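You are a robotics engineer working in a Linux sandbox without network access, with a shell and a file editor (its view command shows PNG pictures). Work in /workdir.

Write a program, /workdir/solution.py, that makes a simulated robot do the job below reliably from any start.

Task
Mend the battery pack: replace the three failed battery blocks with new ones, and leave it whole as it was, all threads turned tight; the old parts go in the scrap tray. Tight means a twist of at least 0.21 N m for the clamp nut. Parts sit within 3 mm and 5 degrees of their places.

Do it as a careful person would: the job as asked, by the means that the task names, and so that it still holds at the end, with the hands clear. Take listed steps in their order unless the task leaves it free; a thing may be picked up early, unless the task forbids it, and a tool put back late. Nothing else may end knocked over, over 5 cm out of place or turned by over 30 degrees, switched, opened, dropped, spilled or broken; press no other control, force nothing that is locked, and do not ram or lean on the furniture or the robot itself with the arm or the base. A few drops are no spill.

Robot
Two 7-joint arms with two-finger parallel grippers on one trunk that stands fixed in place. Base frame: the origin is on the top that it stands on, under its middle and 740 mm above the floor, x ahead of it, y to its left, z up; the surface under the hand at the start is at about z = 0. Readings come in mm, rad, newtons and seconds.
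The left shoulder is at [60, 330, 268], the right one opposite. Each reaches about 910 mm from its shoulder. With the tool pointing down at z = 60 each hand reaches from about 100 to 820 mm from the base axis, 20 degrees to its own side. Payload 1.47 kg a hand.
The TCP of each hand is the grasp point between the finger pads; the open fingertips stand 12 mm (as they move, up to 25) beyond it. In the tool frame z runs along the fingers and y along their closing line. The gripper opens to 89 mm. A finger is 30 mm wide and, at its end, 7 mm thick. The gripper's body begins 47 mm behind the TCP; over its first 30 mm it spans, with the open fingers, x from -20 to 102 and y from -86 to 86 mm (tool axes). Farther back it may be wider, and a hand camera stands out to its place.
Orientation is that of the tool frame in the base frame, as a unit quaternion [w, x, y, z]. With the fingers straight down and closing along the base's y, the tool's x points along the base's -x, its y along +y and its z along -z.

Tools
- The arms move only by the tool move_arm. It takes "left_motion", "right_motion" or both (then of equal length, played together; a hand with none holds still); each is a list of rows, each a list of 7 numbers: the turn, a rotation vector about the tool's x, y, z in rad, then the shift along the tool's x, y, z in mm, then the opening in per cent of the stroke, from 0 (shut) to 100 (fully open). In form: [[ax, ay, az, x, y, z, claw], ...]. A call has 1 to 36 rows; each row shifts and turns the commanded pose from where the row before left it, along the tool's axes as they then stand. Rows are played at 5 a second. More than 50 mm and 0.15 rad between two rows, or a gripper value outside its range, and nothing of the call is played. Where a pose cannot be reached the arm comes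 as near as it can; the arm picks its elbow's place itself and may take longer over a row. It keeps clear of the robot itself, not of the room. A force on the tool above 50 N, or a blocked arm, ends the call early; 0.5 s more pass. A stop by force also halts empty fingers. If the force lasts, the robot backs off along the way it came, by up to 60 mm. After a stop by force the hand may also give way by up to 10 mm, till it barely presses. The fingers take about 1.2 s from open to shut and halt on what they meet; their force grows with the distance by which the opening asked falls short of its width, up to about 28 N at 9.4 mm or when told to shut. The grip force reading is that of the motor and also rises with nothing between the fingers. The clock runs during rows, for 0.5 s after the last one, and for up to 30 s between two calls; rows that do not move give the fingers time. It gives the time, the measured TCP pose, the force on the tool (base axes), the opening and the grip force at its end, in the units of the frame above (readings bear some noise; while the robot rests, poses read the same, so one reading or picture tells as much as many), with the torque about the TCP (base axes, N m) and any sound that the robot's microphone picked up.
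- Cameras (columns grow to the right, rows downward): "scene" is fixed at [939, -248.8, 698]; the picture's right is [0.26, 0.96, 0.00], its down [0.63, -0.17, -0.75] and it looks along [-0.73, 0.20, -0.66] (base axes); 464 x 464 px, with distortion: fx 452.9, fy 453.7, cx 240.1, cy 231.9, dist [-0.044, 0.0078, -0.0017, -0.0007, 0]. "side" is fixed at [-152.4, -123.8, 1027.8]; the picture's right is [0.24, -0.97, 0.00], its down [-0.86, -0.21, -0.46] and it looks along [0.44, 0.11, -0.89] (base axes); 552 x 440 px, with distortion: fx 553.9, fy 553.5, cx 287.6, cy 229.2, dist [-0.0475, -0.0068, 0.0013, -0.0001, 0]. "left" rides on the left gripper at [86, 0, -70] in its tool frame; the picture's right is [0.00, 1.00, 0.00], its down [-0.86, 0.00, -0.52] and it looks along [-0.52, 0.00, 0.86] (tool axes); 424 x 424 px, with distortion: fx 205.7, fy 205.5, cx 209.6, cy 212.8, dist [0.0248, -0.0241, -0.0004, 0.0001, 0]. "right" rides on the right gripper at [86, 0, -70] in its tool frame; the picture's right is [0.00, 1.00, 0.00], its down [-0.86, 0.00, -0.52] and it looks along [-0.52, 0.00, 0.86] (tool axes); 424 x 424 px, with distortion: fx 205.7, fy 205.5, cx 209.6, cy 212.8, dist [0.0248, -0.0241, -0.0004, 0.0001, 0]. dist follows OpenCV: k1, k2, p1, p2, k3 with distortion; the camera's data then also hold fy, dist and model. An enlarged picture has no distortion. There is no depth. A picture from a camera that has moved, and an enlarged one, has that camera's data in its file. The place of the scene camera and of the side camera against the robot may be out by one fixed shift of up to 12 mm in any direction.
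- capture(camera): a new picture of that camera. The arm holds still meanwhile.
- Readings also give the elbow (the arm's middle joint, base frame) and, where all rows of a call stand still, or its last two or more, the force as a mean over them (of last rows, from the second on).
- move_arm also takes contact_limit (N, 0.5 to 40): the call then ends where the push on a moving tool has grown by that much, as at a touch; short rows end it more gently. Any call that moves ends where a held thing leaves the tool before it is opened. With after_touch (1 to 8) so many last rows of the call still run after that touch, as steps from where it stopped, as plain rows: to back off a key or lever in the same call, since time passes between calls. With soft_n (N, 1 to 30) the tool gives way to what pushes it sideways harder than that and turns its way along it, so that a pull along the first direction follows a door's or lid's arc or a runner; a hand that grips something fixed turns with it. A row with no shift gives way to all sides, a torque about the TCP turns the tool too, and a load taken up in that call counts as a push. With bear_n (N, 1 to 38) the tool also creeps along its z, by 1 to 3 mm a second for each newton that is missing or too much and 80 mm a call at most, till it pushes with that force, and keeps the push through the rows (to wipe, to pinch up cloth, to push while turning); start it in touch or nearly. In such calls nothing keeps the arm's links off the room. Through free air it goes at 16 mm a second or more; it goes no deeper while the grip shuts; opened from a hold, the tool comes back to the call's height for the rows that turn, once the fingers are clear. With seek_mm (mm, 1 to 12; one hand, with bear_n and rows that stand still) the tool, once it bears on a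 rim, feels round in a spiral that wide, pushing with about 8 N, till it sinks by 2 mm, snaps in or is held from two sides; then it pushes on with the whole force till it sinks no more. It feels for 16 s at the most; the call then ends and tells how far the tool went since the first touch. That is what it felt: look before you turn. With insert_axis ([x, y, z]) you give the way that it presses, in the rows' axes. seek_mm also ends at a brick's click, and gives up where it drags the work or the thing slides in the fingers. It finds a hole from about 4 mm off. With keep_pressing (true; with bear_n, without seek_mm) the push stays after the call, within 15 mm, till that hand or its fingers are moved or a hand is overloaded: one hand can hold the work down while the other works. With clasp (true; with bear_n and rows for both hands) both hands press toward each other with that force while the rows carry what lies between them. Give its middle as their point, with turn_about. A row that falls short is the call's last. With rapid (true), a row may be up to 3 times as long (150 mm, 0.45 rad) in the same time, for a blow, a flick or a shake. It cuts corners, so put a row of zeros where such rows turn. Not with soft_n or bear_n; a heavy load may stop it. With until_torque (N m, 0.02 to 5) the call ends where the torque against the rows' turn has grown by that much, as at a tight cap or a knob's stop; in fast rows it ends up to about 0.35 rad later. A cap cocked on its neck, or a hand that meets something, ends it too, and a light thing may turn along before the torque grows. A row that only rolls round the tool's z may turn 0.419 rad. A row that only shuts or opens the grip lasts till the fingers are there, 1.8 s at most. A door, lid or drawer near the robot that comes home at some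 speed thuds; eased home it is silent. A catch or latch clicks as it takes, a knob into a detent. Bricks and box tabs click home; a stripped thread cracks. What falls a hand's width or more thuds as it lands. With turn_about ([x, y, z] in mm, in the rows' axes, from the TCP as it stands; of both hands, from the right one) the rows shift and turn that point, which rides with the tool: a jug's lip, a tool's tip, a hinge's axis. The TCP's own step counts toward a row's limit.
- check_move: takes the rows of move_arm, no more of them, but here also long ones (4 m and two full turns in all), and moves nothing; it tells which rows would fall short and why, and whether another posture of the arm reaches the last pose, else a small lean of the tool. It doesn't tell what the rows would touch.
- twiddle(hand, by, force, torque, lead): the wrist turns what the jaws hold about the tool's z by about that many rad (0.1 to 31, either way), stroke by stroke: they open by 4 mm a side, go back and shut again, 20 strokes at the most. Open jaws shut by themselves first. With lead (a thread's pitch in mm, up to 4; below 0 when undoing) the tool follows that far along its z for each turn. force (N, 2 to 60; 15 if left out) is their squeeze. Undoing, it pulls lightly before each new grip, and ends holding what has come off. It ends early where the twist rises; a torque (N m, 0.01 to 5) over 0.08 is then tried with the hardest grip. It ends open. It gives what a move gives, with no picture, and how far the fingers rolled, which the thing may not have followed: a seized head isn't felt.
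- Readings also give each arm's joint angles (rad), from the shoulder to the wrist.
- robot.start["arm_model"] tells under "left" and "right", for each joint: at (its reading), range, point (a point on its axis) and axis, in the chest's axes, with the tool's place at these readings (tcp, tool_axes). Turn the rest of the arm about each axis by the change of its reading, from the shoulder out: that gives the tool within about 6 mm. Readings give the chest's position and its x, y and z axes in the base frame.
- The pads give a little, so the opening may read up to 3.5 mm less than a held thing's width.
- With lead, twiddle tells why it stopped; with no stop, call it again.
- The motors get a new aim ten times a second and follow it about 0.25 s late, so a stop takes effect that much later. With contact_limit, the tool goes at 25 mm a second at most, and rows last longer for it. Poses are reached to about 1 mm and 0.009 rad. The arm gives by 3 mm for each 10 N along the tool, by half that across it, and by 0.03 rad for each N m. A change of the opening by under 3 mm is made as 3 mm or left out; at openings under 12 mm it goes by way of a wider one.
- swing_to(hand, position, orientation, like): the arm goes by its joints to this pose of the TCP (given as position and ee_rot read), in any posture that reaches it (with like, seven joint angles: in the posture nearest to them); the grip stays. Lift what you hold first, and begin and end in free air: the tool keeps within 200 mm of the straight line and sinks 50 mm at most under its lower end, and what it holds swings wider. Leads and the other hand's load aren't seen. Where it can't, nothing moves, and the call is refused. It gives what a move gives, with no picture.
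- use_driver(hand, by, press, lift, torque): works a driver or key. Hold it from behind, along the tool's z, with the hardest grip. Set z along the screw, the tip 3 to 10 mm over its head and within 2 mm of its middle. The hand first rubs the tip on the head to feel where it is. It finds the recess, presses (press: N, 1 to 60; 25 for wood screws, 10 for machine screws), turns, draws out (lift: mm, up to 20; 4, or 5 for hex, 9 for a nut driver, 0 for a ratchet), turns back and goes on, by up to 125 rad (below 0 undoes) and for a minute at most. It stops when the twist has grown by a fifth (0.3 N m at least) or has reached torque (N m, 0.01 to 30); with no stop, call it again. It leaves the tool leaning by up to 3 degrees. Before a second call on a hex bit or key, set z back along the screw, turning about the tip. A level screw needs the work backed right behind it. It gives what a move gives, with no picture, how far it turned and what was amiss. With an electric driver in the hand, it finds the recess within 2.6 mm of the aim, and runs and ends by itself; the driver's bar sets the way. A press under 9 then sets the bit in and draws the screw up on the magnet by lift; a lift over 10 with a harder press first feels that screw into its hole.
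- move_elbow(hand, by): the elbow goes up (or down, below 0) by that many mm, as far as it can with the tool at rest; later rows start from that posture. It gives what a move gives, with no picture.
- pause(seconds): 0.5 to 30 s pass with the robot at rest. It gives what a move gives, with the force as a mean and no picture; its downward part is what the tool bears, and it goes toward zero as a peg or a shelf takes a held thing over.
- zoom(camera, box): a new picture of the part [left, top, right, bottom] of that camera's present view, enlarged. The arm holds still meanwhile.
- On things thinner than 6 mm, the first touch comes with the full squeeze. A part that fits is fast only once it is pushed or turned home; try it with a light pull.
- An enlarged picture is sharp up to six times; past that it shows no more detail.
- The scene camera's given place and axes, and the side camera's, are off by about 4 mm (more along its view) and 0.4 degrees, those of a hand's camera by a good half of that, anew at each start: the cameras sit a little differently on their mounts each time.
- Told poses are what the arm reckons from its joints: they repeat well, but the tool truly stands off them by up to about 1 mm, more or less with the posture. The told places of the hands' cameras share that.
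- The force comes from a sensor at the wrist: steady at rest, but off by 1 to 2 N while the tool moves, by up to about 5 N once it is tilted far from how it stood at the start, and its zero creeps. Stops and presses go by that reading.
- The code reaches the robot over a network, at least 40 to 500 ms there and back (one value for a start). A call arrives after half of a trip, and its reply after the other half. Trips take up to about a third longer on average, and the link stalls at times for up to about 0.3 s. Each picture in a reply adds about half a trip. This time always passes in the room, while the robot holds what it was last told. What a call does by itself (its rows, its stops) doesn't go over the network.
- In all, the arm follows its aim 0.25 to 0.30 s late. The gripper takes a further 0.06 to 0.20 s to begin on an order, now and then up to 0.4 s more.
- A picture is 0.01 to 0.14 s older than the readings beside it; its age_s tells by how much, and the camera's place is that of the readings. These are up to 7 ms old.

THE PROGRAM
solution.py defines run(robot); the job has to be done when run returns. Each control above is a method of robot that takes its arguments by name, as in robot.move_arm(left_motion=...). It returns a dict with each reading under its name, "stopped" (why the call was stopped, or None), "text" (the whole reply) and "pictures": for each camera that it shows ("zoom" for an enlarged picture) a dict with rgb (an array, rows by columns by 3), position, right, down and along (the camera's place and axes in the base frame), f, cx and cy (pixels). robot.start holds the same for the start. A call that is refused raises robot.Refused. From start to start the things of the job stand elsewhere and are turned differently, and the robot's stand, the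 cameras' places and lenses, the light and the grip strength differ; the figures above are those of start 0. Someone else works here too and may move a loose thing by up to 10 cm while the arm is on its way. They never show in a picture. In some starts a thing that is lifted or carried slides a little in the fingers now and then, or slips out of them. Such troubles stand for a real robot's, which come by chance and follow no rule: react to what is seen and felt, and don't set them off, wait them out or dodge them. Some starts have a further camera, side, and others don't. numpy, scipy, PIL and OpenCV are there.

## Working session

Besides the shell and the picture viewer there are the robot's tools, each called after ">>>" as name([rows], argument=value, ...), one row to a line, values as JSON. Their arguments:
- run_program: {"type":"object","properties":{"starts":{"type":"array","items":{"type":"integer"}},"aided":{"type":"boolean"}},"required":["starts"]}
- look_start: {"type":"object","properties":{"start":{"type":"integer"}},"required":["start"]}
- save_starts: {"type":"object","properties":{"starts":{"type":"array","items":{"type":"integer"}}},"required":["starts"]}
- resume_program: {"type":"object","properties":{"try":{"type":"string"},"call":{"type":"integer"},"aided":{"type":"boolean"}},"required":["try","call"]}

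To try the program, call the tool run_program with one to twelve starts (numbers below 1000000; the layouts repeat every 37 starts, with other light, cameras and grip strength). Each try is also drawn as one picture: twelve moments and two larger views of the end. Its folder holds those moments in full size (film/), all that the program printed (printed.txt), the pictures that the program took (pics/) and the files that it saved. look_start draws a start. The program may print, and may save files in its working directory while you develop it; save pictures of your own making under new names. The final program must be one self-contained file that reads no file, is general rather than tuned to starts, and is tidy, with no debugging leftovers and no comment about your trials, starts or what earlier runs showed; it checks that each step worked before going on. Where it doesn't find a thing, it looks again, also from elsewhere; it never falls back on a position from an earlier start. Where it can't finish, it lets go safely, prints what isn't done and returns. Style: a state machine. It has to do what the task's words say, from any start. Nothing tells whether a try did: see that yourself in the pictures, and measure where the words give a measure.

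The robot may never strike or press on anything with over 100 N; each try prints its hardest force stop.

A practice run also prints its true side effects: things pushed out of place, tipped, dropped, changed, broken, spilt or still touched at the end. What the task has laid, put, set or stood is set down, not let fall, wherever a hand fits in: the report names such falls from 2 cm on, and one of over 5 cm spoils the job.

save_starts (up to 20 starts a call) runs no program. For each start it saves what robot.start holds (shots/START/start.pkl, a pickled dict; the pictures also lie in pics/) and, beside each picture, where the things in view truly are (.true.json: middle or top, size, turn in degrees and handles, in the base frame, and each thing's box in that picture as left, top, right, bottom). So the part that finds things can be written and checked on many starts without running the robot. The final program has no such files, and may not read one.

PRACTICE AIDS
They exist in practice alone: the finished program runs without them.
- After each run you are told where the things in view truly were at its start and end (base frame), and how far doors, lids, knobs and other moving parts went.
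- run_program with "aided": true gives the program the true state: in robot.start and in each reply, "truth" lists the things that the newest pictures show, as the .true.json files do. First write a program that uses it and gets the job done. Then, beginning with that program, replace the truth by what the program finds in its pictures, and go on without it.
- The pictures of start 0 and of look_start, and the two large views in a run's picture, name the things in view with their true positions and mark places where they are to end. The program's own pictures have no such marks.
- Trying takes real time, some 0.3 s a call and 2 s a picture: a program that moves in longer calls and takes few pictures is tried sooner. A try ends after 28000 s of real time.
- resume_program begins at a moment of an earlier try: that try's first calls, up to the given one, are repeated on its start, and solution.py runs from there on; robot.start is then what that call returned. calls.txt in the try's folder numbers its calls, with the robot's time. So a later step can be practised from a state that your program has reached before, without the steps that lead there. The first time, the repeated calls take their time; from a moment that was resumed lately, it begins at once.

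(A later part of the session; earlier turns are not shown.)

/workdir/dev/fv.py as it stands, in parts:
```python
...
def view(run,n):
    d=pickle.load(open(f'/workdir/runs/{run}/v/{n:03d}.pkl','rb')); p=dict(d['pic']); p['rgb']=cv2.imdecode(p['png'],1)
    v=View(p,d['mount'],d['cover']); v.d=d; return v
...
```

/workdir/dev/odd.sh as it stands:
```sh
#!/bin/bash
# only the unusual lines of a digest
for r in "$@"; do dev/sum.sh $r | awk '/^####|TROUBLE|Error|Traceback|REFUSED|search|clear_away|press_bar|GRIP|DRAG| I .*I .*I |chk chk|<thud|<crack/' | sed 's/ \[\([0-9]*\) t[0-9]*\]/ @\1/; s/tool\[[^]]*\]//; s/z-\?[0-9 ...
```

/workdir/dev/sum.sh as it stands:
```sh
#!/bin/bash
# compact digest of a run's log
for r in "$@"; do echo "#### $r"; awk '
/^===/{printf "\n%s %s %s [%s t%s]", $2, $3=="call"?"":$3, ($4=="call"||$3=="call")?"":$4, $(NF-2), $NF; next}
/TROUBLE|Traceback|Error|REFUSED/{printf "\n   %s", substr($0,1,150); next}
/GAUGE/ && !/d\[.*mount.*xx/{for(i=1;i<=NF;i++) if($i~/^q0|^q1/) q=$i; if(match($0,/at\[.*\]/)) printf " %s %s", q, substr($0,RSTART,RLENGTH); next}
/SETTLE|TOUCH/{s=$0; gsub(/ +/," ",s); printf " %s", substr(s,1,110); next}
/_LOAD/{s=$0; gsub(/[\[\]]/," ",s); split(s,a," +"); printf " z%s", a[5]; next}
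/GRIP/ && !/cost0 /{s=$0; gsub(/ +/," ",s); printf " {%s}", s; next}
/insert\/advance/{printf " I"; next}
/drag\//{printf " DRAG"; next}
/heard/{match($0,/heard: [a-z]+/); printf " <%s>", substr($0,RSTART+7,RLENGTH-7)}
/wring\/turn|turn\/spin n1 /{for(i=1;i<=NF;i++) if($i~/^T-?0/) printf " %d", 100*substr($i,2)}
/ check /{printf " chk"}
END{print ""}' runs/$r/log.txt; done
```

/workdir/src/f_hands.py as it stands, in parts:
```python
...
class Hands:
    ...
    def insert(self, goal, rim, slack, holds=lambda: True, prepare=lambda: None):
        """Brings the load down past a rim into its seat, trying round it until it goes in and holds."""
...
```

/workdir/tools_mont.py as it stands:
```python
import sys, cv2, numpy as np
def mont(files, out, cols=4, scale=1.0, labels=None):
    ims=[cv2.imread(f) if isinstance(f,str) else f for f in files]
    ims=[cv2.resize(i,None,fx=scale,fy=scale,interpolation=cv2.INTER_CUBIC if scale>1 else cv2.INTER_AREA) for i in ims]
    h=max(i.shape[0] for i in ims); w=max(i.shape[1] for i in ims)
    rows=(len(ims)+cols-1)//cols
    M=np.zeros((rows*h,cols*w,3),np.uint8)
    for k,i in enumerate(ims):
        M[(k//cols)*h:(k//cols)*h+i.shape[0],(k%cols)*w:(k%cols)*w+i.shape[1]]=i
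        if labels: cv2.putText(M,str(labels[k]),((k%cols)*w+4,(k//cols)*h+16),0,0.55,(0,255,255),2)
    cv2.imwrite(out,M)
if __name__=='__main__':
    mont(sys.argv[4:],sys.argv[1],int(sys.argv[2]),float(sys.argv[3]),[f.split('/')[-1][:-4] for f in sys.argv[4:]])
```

```bash
cd /workdir && W=230 N=24 dev/odd.sh 040_start156 040_start158; grep -n "LIKE" runs/040_start158/log.txt | sed -n '1,30p' | cut -c1-220
```

```text
#### 040_start156
   !!! TROUBLE scrap_block INJECTED drop of the failed block at [365.66 -38.85 175.  ]
search failed block @222  SETTLE failed block astray [366.07 -29.89 20.19 0.07] tilt 31 err[0.95 0.22 0.53] dyaw0.1 tilt31
scrap_block failed block @250 DRAG DRAG
search failed block @258  SETTLE failed block astray [365.28 -29.83 20.05 0.1 ] tilt 32 err[1.17 0.88 0.16] dyaw0.1 tilt32
scrap_block failed block @284 DRAG DRAG
search failed block @291  SETTLE failed block astray [365.17 -31.01 19.28 -0.02] tilt 30 err[ 1.09 0.33 -0.23] dyaw-0.0 tilt31
scrap_block failed block @316 DRAG DRAG
search failed block @324  SETTLE failed block astray [365.21 -30.28 19.89 0.05] tilt 31 err[1.14 0.71 0.17] dyaw0.0 tilt31
scrap_block failed block @349 DRAG DRAG
search failed block @357  SETTLE failed block astray [365.23 -30.05 20.12 0.07] tilt 31 err[1.1 0.77 0.29] dyaw0.1 tilt31
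scrap_block failed block @382 DRAG DRAG
search failed block @390  SETTLE failed block astray [365.17 -30.55 19.82 0.04] tilt 31 err[1.1 0.56 0.18] dyaw0.0 tilt31
scrap_block failed block @415 DRAG DRAG
search failed block @423  SETTLE failed block astray [365.35 -30.51 19.92 0.09] tilt 31 err[1.25 0.6 0.27] dyaw0.1 tilt31
scrap_block failed block @448 DRAG DRAG
search failed block @455  SETTLE failed block astray [365.4 -30.72 19.72 0.1 ] tilt 31 err[1.22 0.47 0.12] dyaw0.1 tilt31
scrap_block failed block @481 DRAG DRAG
search failed block @489  SETTLE failed block astray [365.34 -30.92 19.55 0.02] tilt 30 err[1.23 0.41 0.03] dyaw0.0 tilt31
scrap_block failed block @515 DRAG DRAG
search failed block @523  SETTLE failed block astray [365.19 -30.8 19.9 0.12] tilt 30 err[1.1 0.45 0.34] dyaw0.1 tilt30
scrap_block failed block @548 DRAG DRAG
search failed block @556  SETTLE failed block astray [365.14 -31.04 19.61 0.05] tilt 30 err[1.08 0.32 0.11] dyaw0.0 tilt30
scrap_block failed block @581 DRAG DRAG
#### 040_start158
   !!! TROUBLE put_aside INJECTED drop of the red bus bar at [416.07 -95.89 134.35]
search red bus @181  SETTLE red bus bar astray [424.47 -79.74 14.43 93.01] tilt 78 err[ 0.2 -0.73 8.93] dyaw3.0 tilt90
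clear_away red bus @205 DRAG DRAG
search red bus @213  SETTLE red bus bar astray [ 425.31 -122.45 13.11 96.68] tilt 75 err[-0.12 -0.56 8.29] dyaw6.7 tilt90
clear_away red bus @242 { GRIP right red bus bar astray cost39 width12.0 open18.0 steps1  lean15 wind285}
search red bus @259  SETTLE red bus bar astray [ 506.33 -384.29 8. 87.44] tilt 86 err[-0.67 -0.24 0.69] dyaw-2.6 tilt90
clear_away red bus @283 { GRIP right red bus bar astray cost17 width24.0 open44.0 steps0.5  lean0 wind263}
search red bus @297  SETTLE red bus bar astray [ 149.71 -254.66 8. -122.4 ] tilt 90 err[0.1 0.31 0.41] dyaw-47.4 tilt90
clear_away red bus @324 chk chk chk { GRIP left red bus bar astray cost40 width12.0 open32.0 steps1  lean0 wind188}
search red bus @348  SETTLE red bus bar astray [189.6 202.03 7.99 57.15] tilt 79 err[1. 1.04 2.37] dyaw-2.8 tilt90
clear_away red bus @382 { GRIP right red bus bar astray cost33 width12.0 open32.0 steps0.5  lean0 wind194}
search red bus @402  SETTLE red bus bar table [ 157.21 -442.44 0. -105.02] tilt 2 err[-0.1 -0.36 -0.57] dyaw-0.0 tilt0
   !!! TROUBLE scrap_block INJECTED drop of the failed block at [ 371.07 -180.6   177.53]
search failed block @457
   !!! TROUBLE search the failed block is nowhere to be seen
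search failed block @489
   !!! TROUBLE search the failed block is nowhere to be seen
search failed block @522
   !!! TROUBLE search the failed block is nowhere to be seen
search failed block @556
   !!! TROUBLE search the failed block is nowhere to be seen
search failed block @589
   !!! TROUBLE search the failed block is nowhere to be seen
191:   LIKE search/seen_at v[33, 34, 35, 36] RED_BAR at[435.63 -80.24  16.3 ] tilt78 match0.95 gain0.88 err[-0.37 -1.24  8.3 ] dyaw-2.4 tilt90
192:   LIKE search/check_others v[33, 34, 35, 36] NEW_BLOCK at[137.5 212.5  33. ] tilt0 match0.77 gain-0.16 err[ 4.5 -2.5  0. ] dyaw-2.6 tilt0
193:   LIKE search/check_others v[33, 34, 35, 36] NEW_BLOCK at[207.5 -65.   33. ] tilt0 match0.79 gain-0.10 err[ 1.5 -3.   0. ] dyaw0.4 tilt0
194:   LIKE search/check_others v[33, 34, 35, 36] NEW_BLOCK at[360.  252.5  33. ] tilt0 match0.74 gain-0.16 err[ 0.  -0.5  0. ] dyaw2.7 tilt0
195:   LIKE search/check_others v[33, 34, 35, 36] CLAMP_BAR at[199.24  74.26  12.  ] tilt0 match0.93 gain-0.04 err[-0.76 -0.74  0.  ] dyaw-0.2 tilt0
196:   LIKE search/check_others v[33, 34, 35, 36] NUT at[ 240.3  -164.47   15.  ] tilt0 match0.95 gain-0.03 err[ 0.3  -0.47  0.  ] dyaw0.0 tilt0
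197:   LIKE search/check_others v[33, 34, 35, 36] NUT at[384.9 149.6  15. ] tilt0 match0.94 gain-0.01 err[-0.1  0.6  0. ] dyaw0.0 tilt0
202:   LIKE search/seen_at v[37, 38, 39, 40] RED_BAR at[436.2  -79.73  16.93] tilt78 match0.92 gain0.84 err[ 0.2  -0.73  8.93] dyaw3.0 tilt90
221:   LIKE search/seen_at v[41, 42, 43, 44] RED_BAR at[ 436.62 -122.57   17.42] tilt74 match0.95 gain0.88 err[-0.38 -0.57  9.42] dyaw3.9 tilt90
222:   LIKE search/check_others v[41, 42, 43, 44] NEW_BLOCK at[137.5 212.5  33. ] tilt0 match0.79 gain-0.13 err[ 4.5 -2.5  0. ] dyaw-2.6 tilt0
223:   LIKE search/check_others v[41, 42, 43, 44] NEW_BLOCK at[207.5 -65.   33. ] tilt0 match0.79 gain-0.12 err[ 1.5 -3.   0. ] dyaw0.4 tilt0
224:   LIKE search/check_others v[41, 42, 43, 44] NEW_BLOCK at[360.  252.5  33. ] tilt0 match0.78 gain-0.13 err[ 0.  -0.5  0. ] dyaw2.7 tilt0
225:   LIKE search/check_others v[41, 42, 43, 44] CLAMP_BAR at[199.24  74.26  12.  ] tilt0 match0.98 gain-0.01 err[-0.76 -0.74  0.  ] dyaw-0.2 tilt0
226:   LIKE search/check_others v[41, 42, 43, 44] NUT at[ 240.3  -164.47   15.  ] tilt0 match0.94 gain-0.03 err[ 0.3  -0.47  0.  ] dyaw0.0 tilt0
227:   LIKE search/check_others v[41, 42, 43, 44] NUT at[384.9 149.6  15. ] tilt0 match0.96 gain-0.01 err[-0.1  0.6  0. ] dyaw0.0 tilt0
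235:   LIKE search/seen_at v[45, 46, 47, 48] RED_BAR at[ 436.88 -122.56   16.29] tilt75 match0.93 gain0.87 err[-0.12 -0.56  8.29] dyaw6.7 tilt90
241:   LIKE close_in/sight v[49] RED_BAR at[ 436.88 -122.56   16.29] tilt75 match0.96 gain0.80 err[-0.12 -0.56  8.29] dyaw6.7 tilt90
243:   LIKE close_in/sight v[50] RED_BAR at[ 436.88 -122.56   16.29] tilt75 match0.97 gain0.87 err[-0.12 -0.56  8.29] dyaw6.7 tilt90
246:   LIKE close_in/sight v[51] RED_BAR at[ 436.88 -122.56   16.29] tilt75 match0.94 gain0.90 err[-0.12 -0.56  8.29] dyaw6.7 tilt90
262:   LIKE search/seen_at v[52, 53, 54, 55] RED_BAR at[ 517.96 -384.43   14.34] tilt56 match0.88 gain0.87 err[-1.04 -0.43  6.34] dyaw0.3 tilt90
263:   LIKE search/check_others v[52, 53, 54, 55] NEW_BLOCK at[207.5 -65.   33. ] tilt0 match0.76 gain-0.14 err[ 1.5 -3.   0. ] dyaw0.4 tilt0
264:   LIKE search/check_others v[52, 53, 54, 55] NEW_BLOCK at[360.  252.5  33. ] tilt0 match0.72 gain-0.19 err[ 0.  -0.5  0. ] dyaw2.7 tilt0
265:   LIKE search/check_others v[52, 53, 54, 55] NUT at[ 240.3  -164.47   15.  ] tilt0 match0.88 gain-0.06 err[ 0.3  -0.47  0.  ] dyaw0.0 tilt0
270:   LIKE search/seen_at v[56, 57, 58, 59] RED_BAR at[ 518.33 -384.24    8.69] tilt86 match0.96 gain0.96 err[-0.67 -0.24  0.69] dyaw-2.6 tilt90
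276:   LIKE close_in/sight v[60] RED_BAR at[ 518.33 -384.24    8.  ] tilt90 match0.99 gain0.99 err[-0.67 -0.24  0.  ] dyaw-2.6 tilt90
278:   LIKE close_in/sight v[61] RED_BAR at[ 518.33 -384.24    8.  ] tilt90 match0.99 gain0.99 err[-0.67 -0.24  0.  ] dyaw-2.6 tilt90
280:   LIKE close_in/sight v[62] RED_BAR at[ 518.33 -384.24    8.  ] tilt90 match0.99 gain0.99 err[-0.67 -0.24  0.  ] dyaw-2.6 tilt90
295:   LIKE search/seen_at v[63, 64, 65, 66] RED_BAR at[ 137.83 -256.5     9.1 ] tilt89 match0.90 gain0.89 err[-0.17  1.5   1.1 ] dyaw0.9 tilt90
296:   LIKE search/check_others v[63, 64, 65, 66] NEW_BLOCK at[137.5 212.5  33. ] tilt0 match0.78 gain-0.15 err[ 4.5 -2.5  0. ] dyaw-2.6 tilt0
297:   LIKE search/check_others v[63, 64, 65, 66] NEW_BLOCK at[207.5 -65.   33. ] tilt0 match0.68 gain-0.17 err[ 1.5 -3.   0. ] dyaw0.4 tilt0
```

```bash
cd /workdir && cat dev/fv.py dev/st.py dev/base.py; grep -n "LIKE search/seen_at\|FIT search" runs/040_start152/log.txt | sed -n '1,16p' | cut -c1-200; grep -n "LIKE search/seen_at" runs/040_start158/log.txt | sed -n '14,26p' | cut -c1-200
```

```text
"""offline: reload views / fits of a run"""
import sys,pickle,glob
sys.path.insert(0,'/workdir'); sys.path.insert(0,'/workdir/dev')
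from viz import *
def view(run,n):
    d=pickle.load(open(f'/workdir/runs/{run}/v/{n:03d}.pkl','rb')); p=dict(d['pic']); p['rgb']=cv2.imdecode(p['png'],1)
    v=View(p,d['mount'],d['cover']); v.d=d; return v
def fits(run): return pickle.load(open(f'/workdir/runs/{run}/fits.pkl','rb'))
def show(v,model,T,s=2,span=1):
    im=draw(v,[],s); e=find_edges(v,v.camera,model,T,span)
    px=v.project(apply(T,e[:,:3]))[0]; size=np.linalg.norm(e[:,5:7],axis=1); miss=((px-e[:,3:5])*e[:,5:7]).sum(1)
    ok=(e[:,7]>0)&(abs(miss)<0.5+0.6*size)
    for p,o in zip(px,ok): cv2.circle(im,tuple((((p+0.5)*s-0.5)*16).astype(int)),20,(255,255,0) if o else (255,0,255),-1,cv2.LINE_AA,4)
    return im
if __name__=='__main__':
    ims=[];lab=[]
    for a in sys.argv[3:]:
        run,ns=a.split(':')
        for n in map(int,ns.split(',')):
            v=view(run,n); F=[f for f in fits(run) if f['views']==[n]]
            if F:
                f=F[0]; ims.append(show(v,globals()[f['model']],f['result'],float(sys.argv[2]))); lab.append(f"{run} v{n} q{f['q']:.2f}")
            else: ims.append(draw(v,[],float(sys.argv[2]))); lab.append(f'{run} v{n}')
    mont(ims,'/workdir/tmp/m.png',int(sys.argv[1]),1,lab)
def seen(run,ns):
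    vs=[view(run,n) for n in ns]
    return [v.expect([(globals()[m],T) for m,T in v.d['things']],v.d['table']) for v in vs]
"""offline: load a pickled job state with the current source"""
import sys,glob,pickle,types
src=''.join(open(f).read() for f in sorted(glob.glob('/workdir/src/*.py')))
M=types.ModuleType('m'); exec(compile(src,'src','exec'),M.__dict__); globals().update({k:v for k,v in M.__dict__.items() if not k.startswith('__')})
np.set_printoptions(precision=2,suppress=True,linewidth=200)
class U(pickle.Unpickler):
    def persistent_load(s,k): return None if k=='robot' else getattr(M,k)
def state(run,call):
    job=U(open(f'/workdir/runs/{run}/state_{call}.pkl','rb')).load()
    for arm in job.arms:
        for k,v in dict(barred=[],popped=False).items(): arm.__dict__.setdefault(k,v)
        if not hasattr(arm,'joints'):
            first=U(open(f'/workdir/runs/{run.replace("034_start12","025_start12")}/state_0.pkl','rb')).load().arms[arm.side=='right']
            arm.joints,arm.first_pose=first.readings['arm_model'][arm.side],first.pose
    if len(job.bench.fixtures)==4:
        job.bench.fixtures[3:3]=[(WALL,pose(350,side*(max(side*edge,540)+120+WALL.half[1]))) for side,edge in zip((-1,1),job.bench.top[:,1])]
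    return job
def yawp(T): return np.r_[T[:3,3],heading(T)]
def plan(job,extra=(),name='/workdir/tmp/m.png'):
    b=job.bench; P=grid((350,0),(350,650),1.25,0)
    im=cv2.resize(np.clip(b.bare*4,0,120).astype(np.uint8),P.shape[1::-1]); im=cv2.cvtColor(im,cv2.COLOR_GRAY2BGR)
    im[np.min([gap(P+(0,0,z),b.things()) for z in (3,10,45,150)],0)<0]=(0,128,255)
    for pts,col in extra:
        for p in pts: cv2.circle(im,(int((p[1]+650)/1.25),int(p[0]/1.25)),1,col,-1)
    cv2.imwrite(name,im)
import numpy as np, cv2, pickle, time
from scipy.spatial.transform import Rotation as Rot
np.set_printoptions(precision=2,suppress=True)
LOG=open('log.txt','w')
def log(*a,**k): print(*a,file=LOG,flush=True)
def qrot(q): return Rot.from_quat([q[1],q[2],q[3],q[0]]).as_matrix()
def rv2m(v): return Rot.from_rotvec(v).as_matrix()
def m2rv(R): return Rot.from_matrix(R).as_rotvec()
def down(yaw=0.0, pitch=0.0):
    return Rot.from_euler('z',yaw,degrees=True).as_matrix() @ np.diag([-1.,1,-1]) @ Rot.from_euler('y',pitch,degrees=True).as_matrix()
def yaw_of(R): return np.degrees(np.arctan2(-R[0,1],R[1,1]))
class A:
    def __init__(s,b,h):
        s.b=b; s.h=h; s.sync(); s.claw=0 if b.last[h+'_gripper_force']>5 else min(100,max(0,b.last[h+'_width']/0.888))
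    def g(s,k): return s.b.last[s.h+'_'+k]
    def meas(s): return np.array(s.g('position'),float), qrot(s.g('ee_rot'))
    def sync(s): s.p,s.R=s.meas()
    def yaw(s):
        y=yaw_of(s.R); c=135 if s.h=='left' else -135
        return (y-c+180)%360-180+c
    def play(s,rows,tag='',**kw):
        rows=[[float(x) for x in r] if len(r)==7 else [float(x) for x in r]+[float(s.claw)] for r in rows]
        for i in range(0,len(rows),36):
            ch=rows[i:i+36]
            r=s.b.r.move_arm(**{s.h+'_motion':ch},**kw); s.b.last.update(r)
            for w in ch:
                s.p=s.p+s.R@np.array(w[3:6]); s.R=s.R@rv2m(w[:3])
            s.claw=ch[-1][6]
            s.log(r,tag+(str(kw) if kw else ''))
            if r['stopped'] or 'bear_n' in kw or 'soft_n' in kw: s.sync(); break
        return r
    def log(s,r,tag):
        p,R=s.meas()
        ex=[l for l in r['text'].split('\n') if not l.startswith(('left_','right_','chest','clock')) and 'joints allow' not in l]
        log(f"{r['clock']:.1f} {s.h[0]} {tag} p{p} yaw{yaw_of(R):.1f} dp{p-s.p} dr{1000*m2rv(s.R.T@R)} F{r.get(s.h+'_mean force',s.g('ft_force'))} T{s.g('ft_torque')} w{s.g('width')} g{s.g('gripper_force')}",ex or '',flush=True)
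    def go(s,p=None,yaw=None,pitch=0,step=45,claw=None,hold=0,**kw):
        p=s.p if p is None else np.array(p,float)
        y0=s.yaw(); yaw=y0 if yaw is None else yaw
        E=m2rv(down(y0).T@s.R); E1=np.array([0,np.radians(pitch),0])
        if claw is not None: s.claw=claw
        n=int(max(1,np.ceil(np.linalg.norm(p-s.p)/step),np.ceil((abs(np.radians(yaw-y0))+np.linalg.norm(E-E1))/0.145)))
        rows=[];pc,Rc=s.p,s.R
        for i in range(1,n+1):
            t=i/n; pn=s.p+(p-s.p)*t; Rn=down(y0+(yaw-y0)*t)@rv2m(E+(E1-E)*t)
            rows.append([*m2rv(Rc.T@Rn),*(Rc.T@(pn-pc))]); pc,Rc=pn,Rn
        return s.play(rows+[[0]*6]*hold,'go',**kw)
    def grip(s,mm,hold=1):
        s.claw=min(100,mm/0.888); r=s.play([[0]*6]*hold,'grip'); s.sync(); return r
    def rest(s): return s.play([[0]*6]*3,'rest')
class B:
    def __init__(s, robot):
        s.r=robot; s.last=dict(robot.start); s.L=A(s,'left'); s.R=A(s,'right')
    def save(s,pic,name):
        cv2.imwrite(name+'.png',pic['rgb'][:,:,::-1]); d=dict(pic); d['last']={k:v for k,v in s.last.items() if k.startswith(('left_','right_'))}; d['truth']=getattr(s,'truth',None); pickle.dump(d,open(name+'.pkl','wb'))
    def cap(s,c,name=None):
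        r=s.r.capture(camera=c); p=r['pictures'][c]; s.truth=r.get('truth')
        if name: s.save(p,name)
        return p
    def zoom(s,c,box,name=None):
        r=s.r.zoom(camera=c,box=[int(b) for b in box]); p=r['pictures']['zoom']; s.truth=r.get('truth')
        if name: s.save(p,name)
        return p
    def zat(s,c,P,half,name,pic=None):
        pic=pic or s.cap(c)
        d=np.array(P,float)-pic['position']; z=d@pic['along']
        u=pic['cx']+pic['f']*(d@pic['right'])/z; v=pic['cy']+pic['f']*(d@pic['down'])/z
        H,W=pic['rgb'].shape[:2]
        u=np.clip(u,half,W-half); v=np.clip(v,half,H-half)
        return s.zoom(c,[u-half,v-half,u+half,v+half],name)
    def tr(s,c='scene',names=None):
        s.cap(c)
        for t in s.truth:
            if names is None or any(n in t['name'] for n in names): log('   T',t['name'],t.get('centre'),t.get('yaw'),t.get('tilt'),t.get('foot_top_z'))
193:   LIKE search/seen_at v[33, 34, 35, 36] RED_BAR at[397.41 -56.88  90.41] tilt3 match0.94 gain0.49 err[1.41 1.12 4.41] dyaw0.1 tilt3
205:   LIKE search/seen_at v[37, 38, 39, 40] RED_BAR at[398.11 -58.36  87.22] tilt9 match0.92 gain0.54 err[ 2.11 -0.36  1.22] dyaw0.5 tilt3
250:   LIKE search/seen_at v[46, 47, 48, 49] BLACK_BAR at[386.37 128.04  48.29] tilt121 match0.81 gain0.52 err[ 0.37 -2.96 -2.71] dyaw-25.2 tilt122
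262:   LIKE search/seen_at v[50, 51, 52, 53] BLACK_BAR at[385.97 130.18  51.  ] tilt116 match0.90 gain0.56 err[-0.03 -0.82 -0.  ] dyaw-31.1 tilt122
294:   LIKE search/seen_at v[57, 58, 59, 60] BLACK_BAR at[ 502.09 -562.95   12.55] tilt49 match0.91 gain0.83 err[ 2.09 -1.95  4.55] dyaw-0.1 tilt90
302:   LIKE search/seen_at v[61, 62, 63, 64] BLACK_BAR at[ 501.54 -563.09   11.74] tilt56 match0.94 gain0.90 err[ 1.54 -2.09  3.74] dyaw-0.1 tilt90
316:   LIKE search/seen_at v[65, 66, 67, 68] BLACK_BAR at[ 461.72 -539.99   12.26] tilt49 match0.95 gain0.91 err[ 2.72 -1.99  4.26] dyaw-0.1 tilt90
324:   LIKE search/seen_at v[69, 70, 71, 72] BLACK_BAR at[ 460.41 -540.41   11.51] tilt59 match0.96 gain0.92 err[ 1.41 -2.41  3.51] dyaw-0.1 tilt90
337:   LIKE search/seen_at v[73, 74, 75, 76] BLACK_BAR at[ 414.08 -540.33   12.44] tilt47 match0.92 gain0.86 err[ 2.08 -1.33  4.44] dyaw0.1 tilt90
345:   LIKE search/seen_at v[77, 78, 79, 80] BLACK_BAR at[ 413.23 -540.77   12.08] tilt56 match0.95 gain0.91 err[ 1.23 -1.77  4.08] dyaw0.0 tilt90
358:   LIKE search/seen_at v[81, 82, 83, 84] BLACK_BAR at[ 367.32 -542.38   12.66] tilt43 match0.93 gain0.86 err[ 3.32 -1.38  4.66] dyaw-0.6 tilt90
368:   LIKE search/seen_at v[85, 86, 87, 88] BLACK_BAR at[ 366.09 -543.28   11.6 ] tilt59 match0.95 gain0.91 err[ 2.09 -2.28  3.6 ] dyaw-0.4 tilt90
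381:   LIKE search/seen_at v[89, 90, 91, 92] BLACK_BAR at[ 318.08 -544.49   12.22] tilt50 match0.92 gain0.85 err[ 1.08 -1.49  4.22] dyaw-0.5 tilt90
390:   LIKE search/seen_at v[93, 94, 95, 96] BLACK_BAR at[ 318.27 -544.77   11.87] tilt59 match0.95 gain0.91 err[ 1.27 -1.77  3.87] dyaw-0.4 tilt90
404:   LIKE search/seen_at v[97, 98, 99, 100] BLACK_BAR at[ 366.28 -545.2    12.3 ] tilt50 match0.93 gain0.87 err[ 1.28 -1.2   4.3 ] dyaw-0.1 tilt90
414:   LIKE search/seen_at v[101, 102, 103, 104] BLACK_BAR at[ 366.46 -545.36   11.85] tilt58 match0.95 gain0.91 err[ 1.46 -1.36  3.85] dyaw0.1 tilt90
448:   LIKE search/seen_at v[96, 97, 98, 99, 100, 101] FAILED_BLOCK at[ 569.71 -150.73   42.37] tilt107 match0.36 gain0.34 err[203.71  14.27   3.37] dyaw53.4 tilt0
452:   LIKE search/seen_at v[96, 97, 98, 99, 100, 101, 102, 103] FAILED_BLOCK at[ 561.59 -172.42   53.36] tilt142 match0.53 gain0.50 err[195.59  -7.42  14.36] dyaw-3.4 tilt0
455:   LIKE search/seen_at v[96, 97, 98, 99, 100, 101, 102, 103, 104, 105] FAILED_BLOCK at[ 571.67 -150.41   43.58] tilt107 match0.40 gain0.38 err[205.67  14.59   4.58] dyaw53.2 tilt0
458:   LIKE search/seen_at v[96, 97, 98, 99, 100, 101, 102, 103, 104, 105, 106, 107] FAILED_BLOCK at[ 571.03 -150.41   44.16] tilt108 match0.41 gain0.38 err[205.03  14.59   5.16] dyaw52.0 tilt0
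469:   LIKE search/seen_at v[108, 109, 110, 111] FAILED_BLOCK at[ 559.89 -151.37   45.83] tilt112 match0.39 gain0.35 err[193.89  13.63   6.83] dyaw60.7 tilt0
474:   LIKE search/seen_at v[108, 109, 110, 111, 112, 113] FAILED_BLOCK at[ 565.08 -148.92   42.89] tilt116 match0.38 gain0.35 err[199.08  16.08   3.89] dyaw55.5 tilt0
477:   LIKE search/seen_at v[108, 109, 110, 111, 112, 113, 114, 115] FAILED_BLOCK at[ 563.72 -148.29   40.71] tilt114 match0.43 gain0.40 err[197.72  16.71   1.71] dyaw56.2 tilt0
480:   LIKE search/seen_at v[108, 109, 110, 111, 112, 113, 114, 115, 116, 117] FAILED_BLOCK at[ 557.76 -150.39   45.97] tilt110 match0.39 gain0.36 err[191.76  14.61   6.97] dyaw63.1 tilt0
483:   LIKE search/seen_at v[108, 109, 110, 111, 112, 113, 114, 115, 116, 117, 118, 119] FAILED_BLOCK at[ 556.36 -150.88   46.01] tilt113 match0.40 gain0.37 err[190.36  14.12   7.01] dyaw53.1 tilt0
494:   LIKE search/seen_at v[120, 121, 122, 123] FAILED_BLOCK at[ 567.35 -151.5    45.41] tilt110 match0.42 gain0.40 err[201.35  13.5    6.41] dyaw50.0 tilt0
499:   LIKE search/seen_at v[120, 121, 122, 123, 124, 125] FAILED_BLOCK at[ 567.52 -151.68   45.51] tilt105 match0.39 gain0.37 err[201.52  13.32   6.51] dyaw58.5 tilt0
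503:   LIKE search/seen_at v[120, 121, 122, 123, 124, 125, 126, 127] FAILED_BLOCK at[ 569.78 -152.12   44.77] tilt105 match0.45 gain0.43 err[203.78  12.88   5.77] dyaw58.2 tilt0
506:   LIKE search/seen_at v[120, 121, 122, 123, 124, 125, 126, 127, 128, 129] FAILED_BLOCK at[ 570.75 -151.52   46.47] tilt108 match0.43 gain0.40 err[204.75  13.48   7.47] dyaw52.8 tilt0
```

```bash
cd /workdir && python dev/fv.py 4 1 040_start152:61,62,63,64 040_start158:96,97,98,99
```

```text
(no output)
```

View /workdir/tmp/m.png

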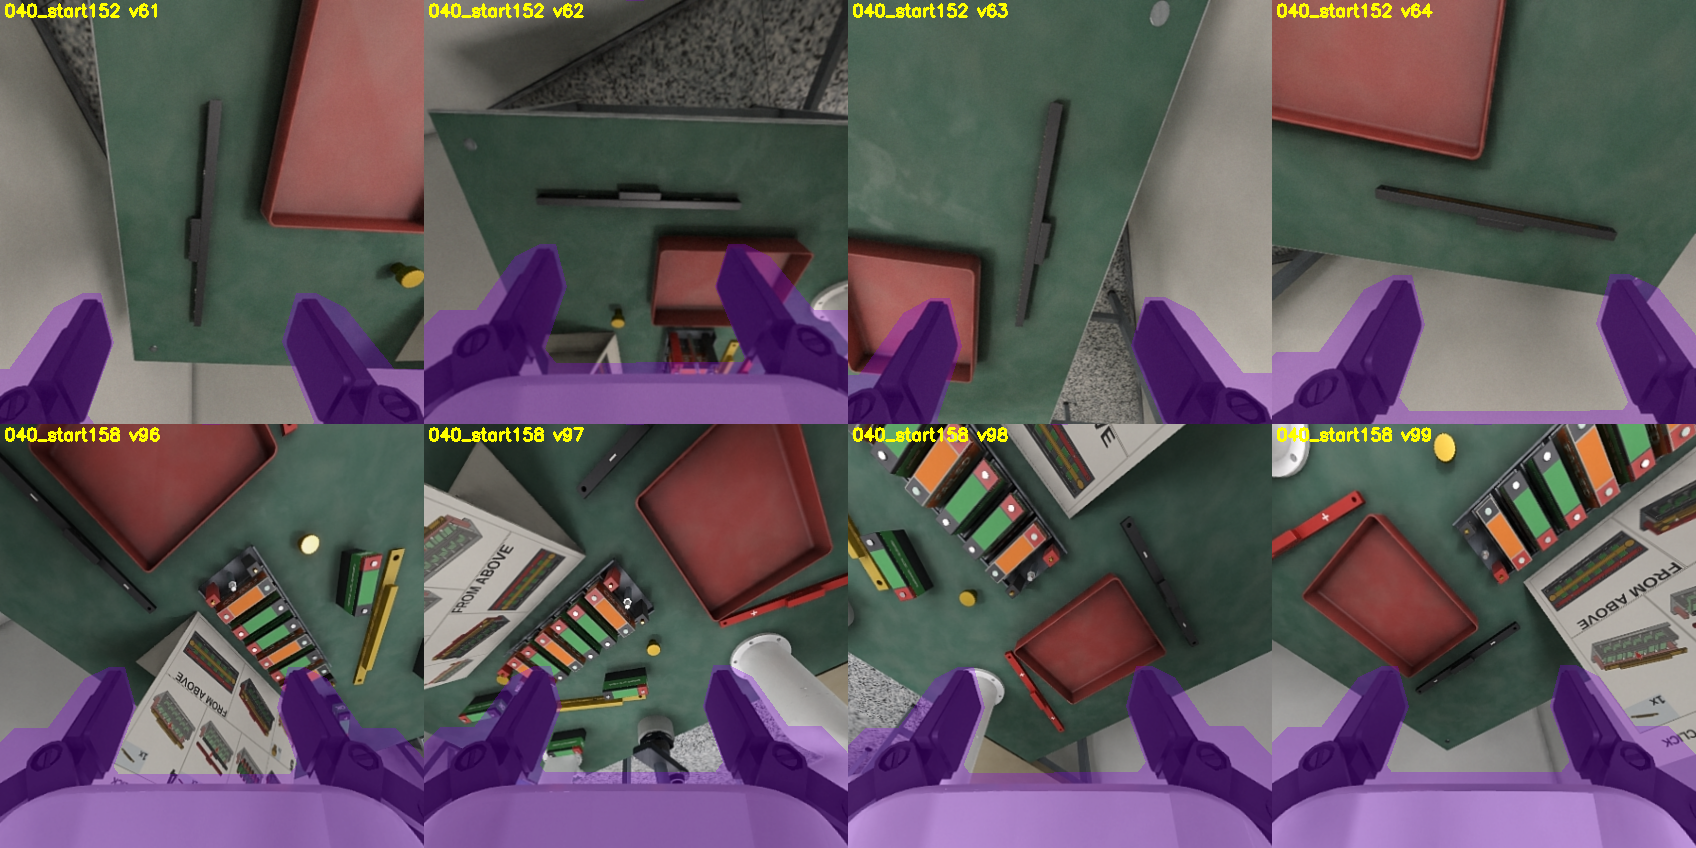

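```bash
cd /workdir && for f in runs/*/log.txt; do grep -H -B1 "TROUBLE.*slipped out" $f | cut -c1-230; done | sed 's/runs\///; s/\/log.txt//' | head -60; echo; grep -h "SETTLE" runs/03[4-9]*/log.txt runs/040*/log.txt | wc -l; nproc; free -g | head -2
```

```text
015_start0-173 340.4 r travel/fly n35  p[294.9, -218.4, 128.2] y170.9 j31 F[-0.3  0.1  0.7] T0.0 w0.0 stopped in row 13 (right hand): the held thing left the tool; the commanded pose is now the measured one
015_start0:!!! TROUBLE lift_bar the black bus bar slipped out of the fingers
015_start3-206 357.6 r pick/rise n8  p[365.4, 11.4, 123.9] y180.0 j50 F[-0.3  0.1  0.9] T0.0 w0.0 stopped in row 5 (right hand): the held thing left the tool; the commanded pose is now the measured one
015_start3:!!! TROUBLE scrap_block the failed block slipped out of the fingers
016_start3-206 357.6 r pick/rise n8  p[365.7, 11.4, 124.5] y179.9 j50 F[-0.1  0.2  1. ] T0.0 w0.0 stopped in row 5 (right hand): the held thing left the tool; the commanded pose is now the measured one
016_start3:!!! TROUBLE scrap_block the failed block slipped out of the fingers
--
016_start3-357 590.9 l pick/rise n7  p[359.0, 380.5, 141.4] y150.1 j17 F[0.1 0.4 0.2] T0.0 w0.0 stopped in row 7 (left hand): the held thing left the tool; the commanded pose is now the measured one
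016_start3:!!! TROUBLE fit_block the new block slipped out of the fingers
024_start0-188 404.9 r travel/fly n15  p[344.1, -536.1, 117.6] y179.9 j-23 F[-0.3  0.2  0.7] T0.02 w0.0 heard: thud stopped in row 15 (right hand): the held thing left the tool; the commanded pose is now the measured 
024_start0:!!! TROUBLE put_aside the black bus bar slipped out of the fingers
--
024_start0-289 585.0 r travel/fly n16  p[254.1, 106.1, 157.6] y115.2 j125 F[ 0.  -0.4  1. ] T0.01 w0.0 heard: thud stopped in row 5 (right hand): the held thing left the tool; the commanded pose is now the measured on
024_start0:!!! TROUBLE fit_block the new block slipped out of the fingers
024_start3-343 602.9 l rise/fly n8  p[180.7, -55.7, 87.8] y89.7 j-17 F[0.1 0.3 0.7] T0.0 w0.0 stopped in row 6 (left hand): the held thing left the tool; the commanded pose is now the measured one
024_start3:!!! TROUBLE fit_bar the red bus bar slipped out of the fingers
025_start5-417 856.8 l rise/fly n8  p[525.6, 237.1, 122.1] y-59.6 j132 F[-0.3  0.4  0.6] T-0.01 w0.0 stopped in row 8 (left hand): the held thing left the tool; the commanded pose is now the measured one
025_start5:!!! TROUBLE start_nut the clamp nut slipped out of the fingers
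038_start85-190 402.0 l travel/fly n13  p[333.3, 252.6, 134.6] y121.1 j-34 F[-0.3  0.3  0.2] T0.01 w0.0 stopped in row 5 (left hand): the held thing left the tool; the commanded pose is now the measured one
038_start85:!!! TROUBLE put_aside the black bus bar slipped out of the fingers
039_start123-282 529.0 l rise/fly n8  p[380.1, 272.0, 126.2] y-168.0 j31 F[-0.2  0.5  0.2] T-0.01 w0.0 stopped in row 6 (left hand): the held thing left the tool; the commanded pose is now the measured one
039_start123:!!! TROUBLE fit_block the new block slipped out of the fingers
--
039_start123-396 695.0 r rise/fly n8  p[434.0, 4.7, 124.3] y89.8 j133 F[ 0.5 -0.5 -0.3] T-0.02 w0.0 stopped in row 8 (right hand): the held thing left the tool; the commanded pose is now the measured one
039_start123:!!! TROUBLE fit_bar the red bus bar slipped out of the fingers
--
039_start123-434 749.2 r pick/feel n12 [18] p[420.4, 5.5, 77.7] y91.0 j127 F[ 0.4 -0.3  0.4] T-0.03 w0.0 stopped in row 6 (right hand): the held thing left the tool; the commanded pose is now the measured one
039_start123:!!! TROUBLE fit_bar the red bus bar slipped out of the fingers
039_start127-351 635.4 l rise/fly n8  p[485.0, 91.9, 83.4] y-90.2 j124 F[-0.3  0.5  0.6] T0.01 w0.0 stopped in row 5 (left hand): the held thing left the tool; the commanded pose is now the measured one
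039_start127:!!! TROUBLE fit_bar the clamp bar slipped out of the fingers
039_start129-295 649.3 l rise/fly n8  p[254.9, 217.4, 135.1] y-139.8 j70 F[-0.1  0.7 -0.3] T-0.02 w0.0 stopped in row 7 (left hand): the held thing left the tool; the commanded pose is now the measured one
039_start129:!!! TROUBLE fit_block the new block slipped out of the fingers
--
039_start129-384 804.0 l rise/fly n8  p[579.4, 224.6, 89.0] y-90.0 j102 F[-0.3  1.   0.1] T-0.02 w0.0 stopped in row 6 (left hand): the held thing left the tool; the commanded pose is now the measured one
039_start129:!!! TROUBLE fit_bar the black bus bar slipped out of the fingers
--
039_start129-423 859.0 l travel/fly n15  p[525.3, 166.2, 195.3] y-97.9 j101 F[-0.4  1.3  0. ] T-0.02 w0.0 heard: thud stopped in row 5 (left hand): the held thing left the tool; the commanded pose is now the measured 
039_start129:!!! TROUBLE fit_bar the black bus bar slipped out of the fingers

270
2
               total        used        free      shared  buff/cache   available
Mem:               3           0           2           0           0           3
```

```bash
cd /workdir && cat dev/viz.py; python - <<'E'
import sys; sys.path.insert(0,'dev')
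from fv import *
v=view('040_start152',61); print(v.d['truth'][:3])
E
```

```text
import sys,pickle,glob
sys.path.insert(0,'/workdir')
import numpy as np, cv2
np.set_printoptions(precision=2,suppress=True,linewidth=200)
from tools_mont import mont
G={}
for f in sorted(glob.glob('/workdir/src/[a-c]_*.py')): exec(compile(open(f).read(),f,'exec'),globals())
def load(p): return pickle.load(open(p+'.pkl','rb'))
def toolof(pic,h):
    q=pic['last'][h+'_ee_rot']; T=np.eye(4); T[:3,:3]=Rotation.from_quat([*q[1:],q[0]]).as_matrix(); T[:3,3]=pic['last'][h+'_position']; return T
def mkview(pic,h,mount=np.eye(4)):
    T=toolof(pic,h); return View(pic,mount,[apply(T,s) for s in gripper_solids(pic['last'][h+'_width'])])
def draw(view,items,s=2,camera=None,edges=None):
    im=cv2.resize(view.rgb[:,:,::-1].astype(np.uint8),None,fx=s,fy=s,interpolation=cv2.INTER_CUBIC)
    m=cv2.resize(view.open,None,fx=s,fy=s,interpolation=cv2.INTER_NEAREST)<0.5
    im[m]=(im[m]*0.7+np.array([70,0,40])).astype(np.uint8)
    for model,T in items:
        for ch,p in model.marks:
            uv=(view.project(apply(T,p),camera)[0].clip(-3000,3000)+0.5)*s-0.5
            cv2.polylines(im,[cv2.convexHull((uv*16).astype(np.int32))],True,(255,255,0),1,cv2.LINE_AA,4)
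    if edges is not None:
        for e in edges: cv2.circle(im,tuple((((e[3:5]+0.5)*s-0.5)*16).astype(int)),16,(255,0,255),-1,cv2.LINE_AA,4)
    return im
[{'name': 'battery block', 'centre': [375.0, 395.0, 33.0], 'size': [25.0, 96.0, 66.0], 'yaw': 133.0, 'tilt': 0, 'foot_top_z': [0.0, 66.0]}, {'name': 'battery block', 'centre': [365.0, 3.0, 39.0], 'size': [25.0, 96.0, 66.0], 'yaw': -90.0, 'tilt': 0, 'foot_top_z': [6.0, 72.0]}, {'name': 'battery block', 'centre': [246.0, 299.0, 33.0], 'size': [25.0, 96.0, 66.0], 'yaw': -96.0, 'tilt': 0, 'foot_top_z': [0.0, 66.0]}]
```

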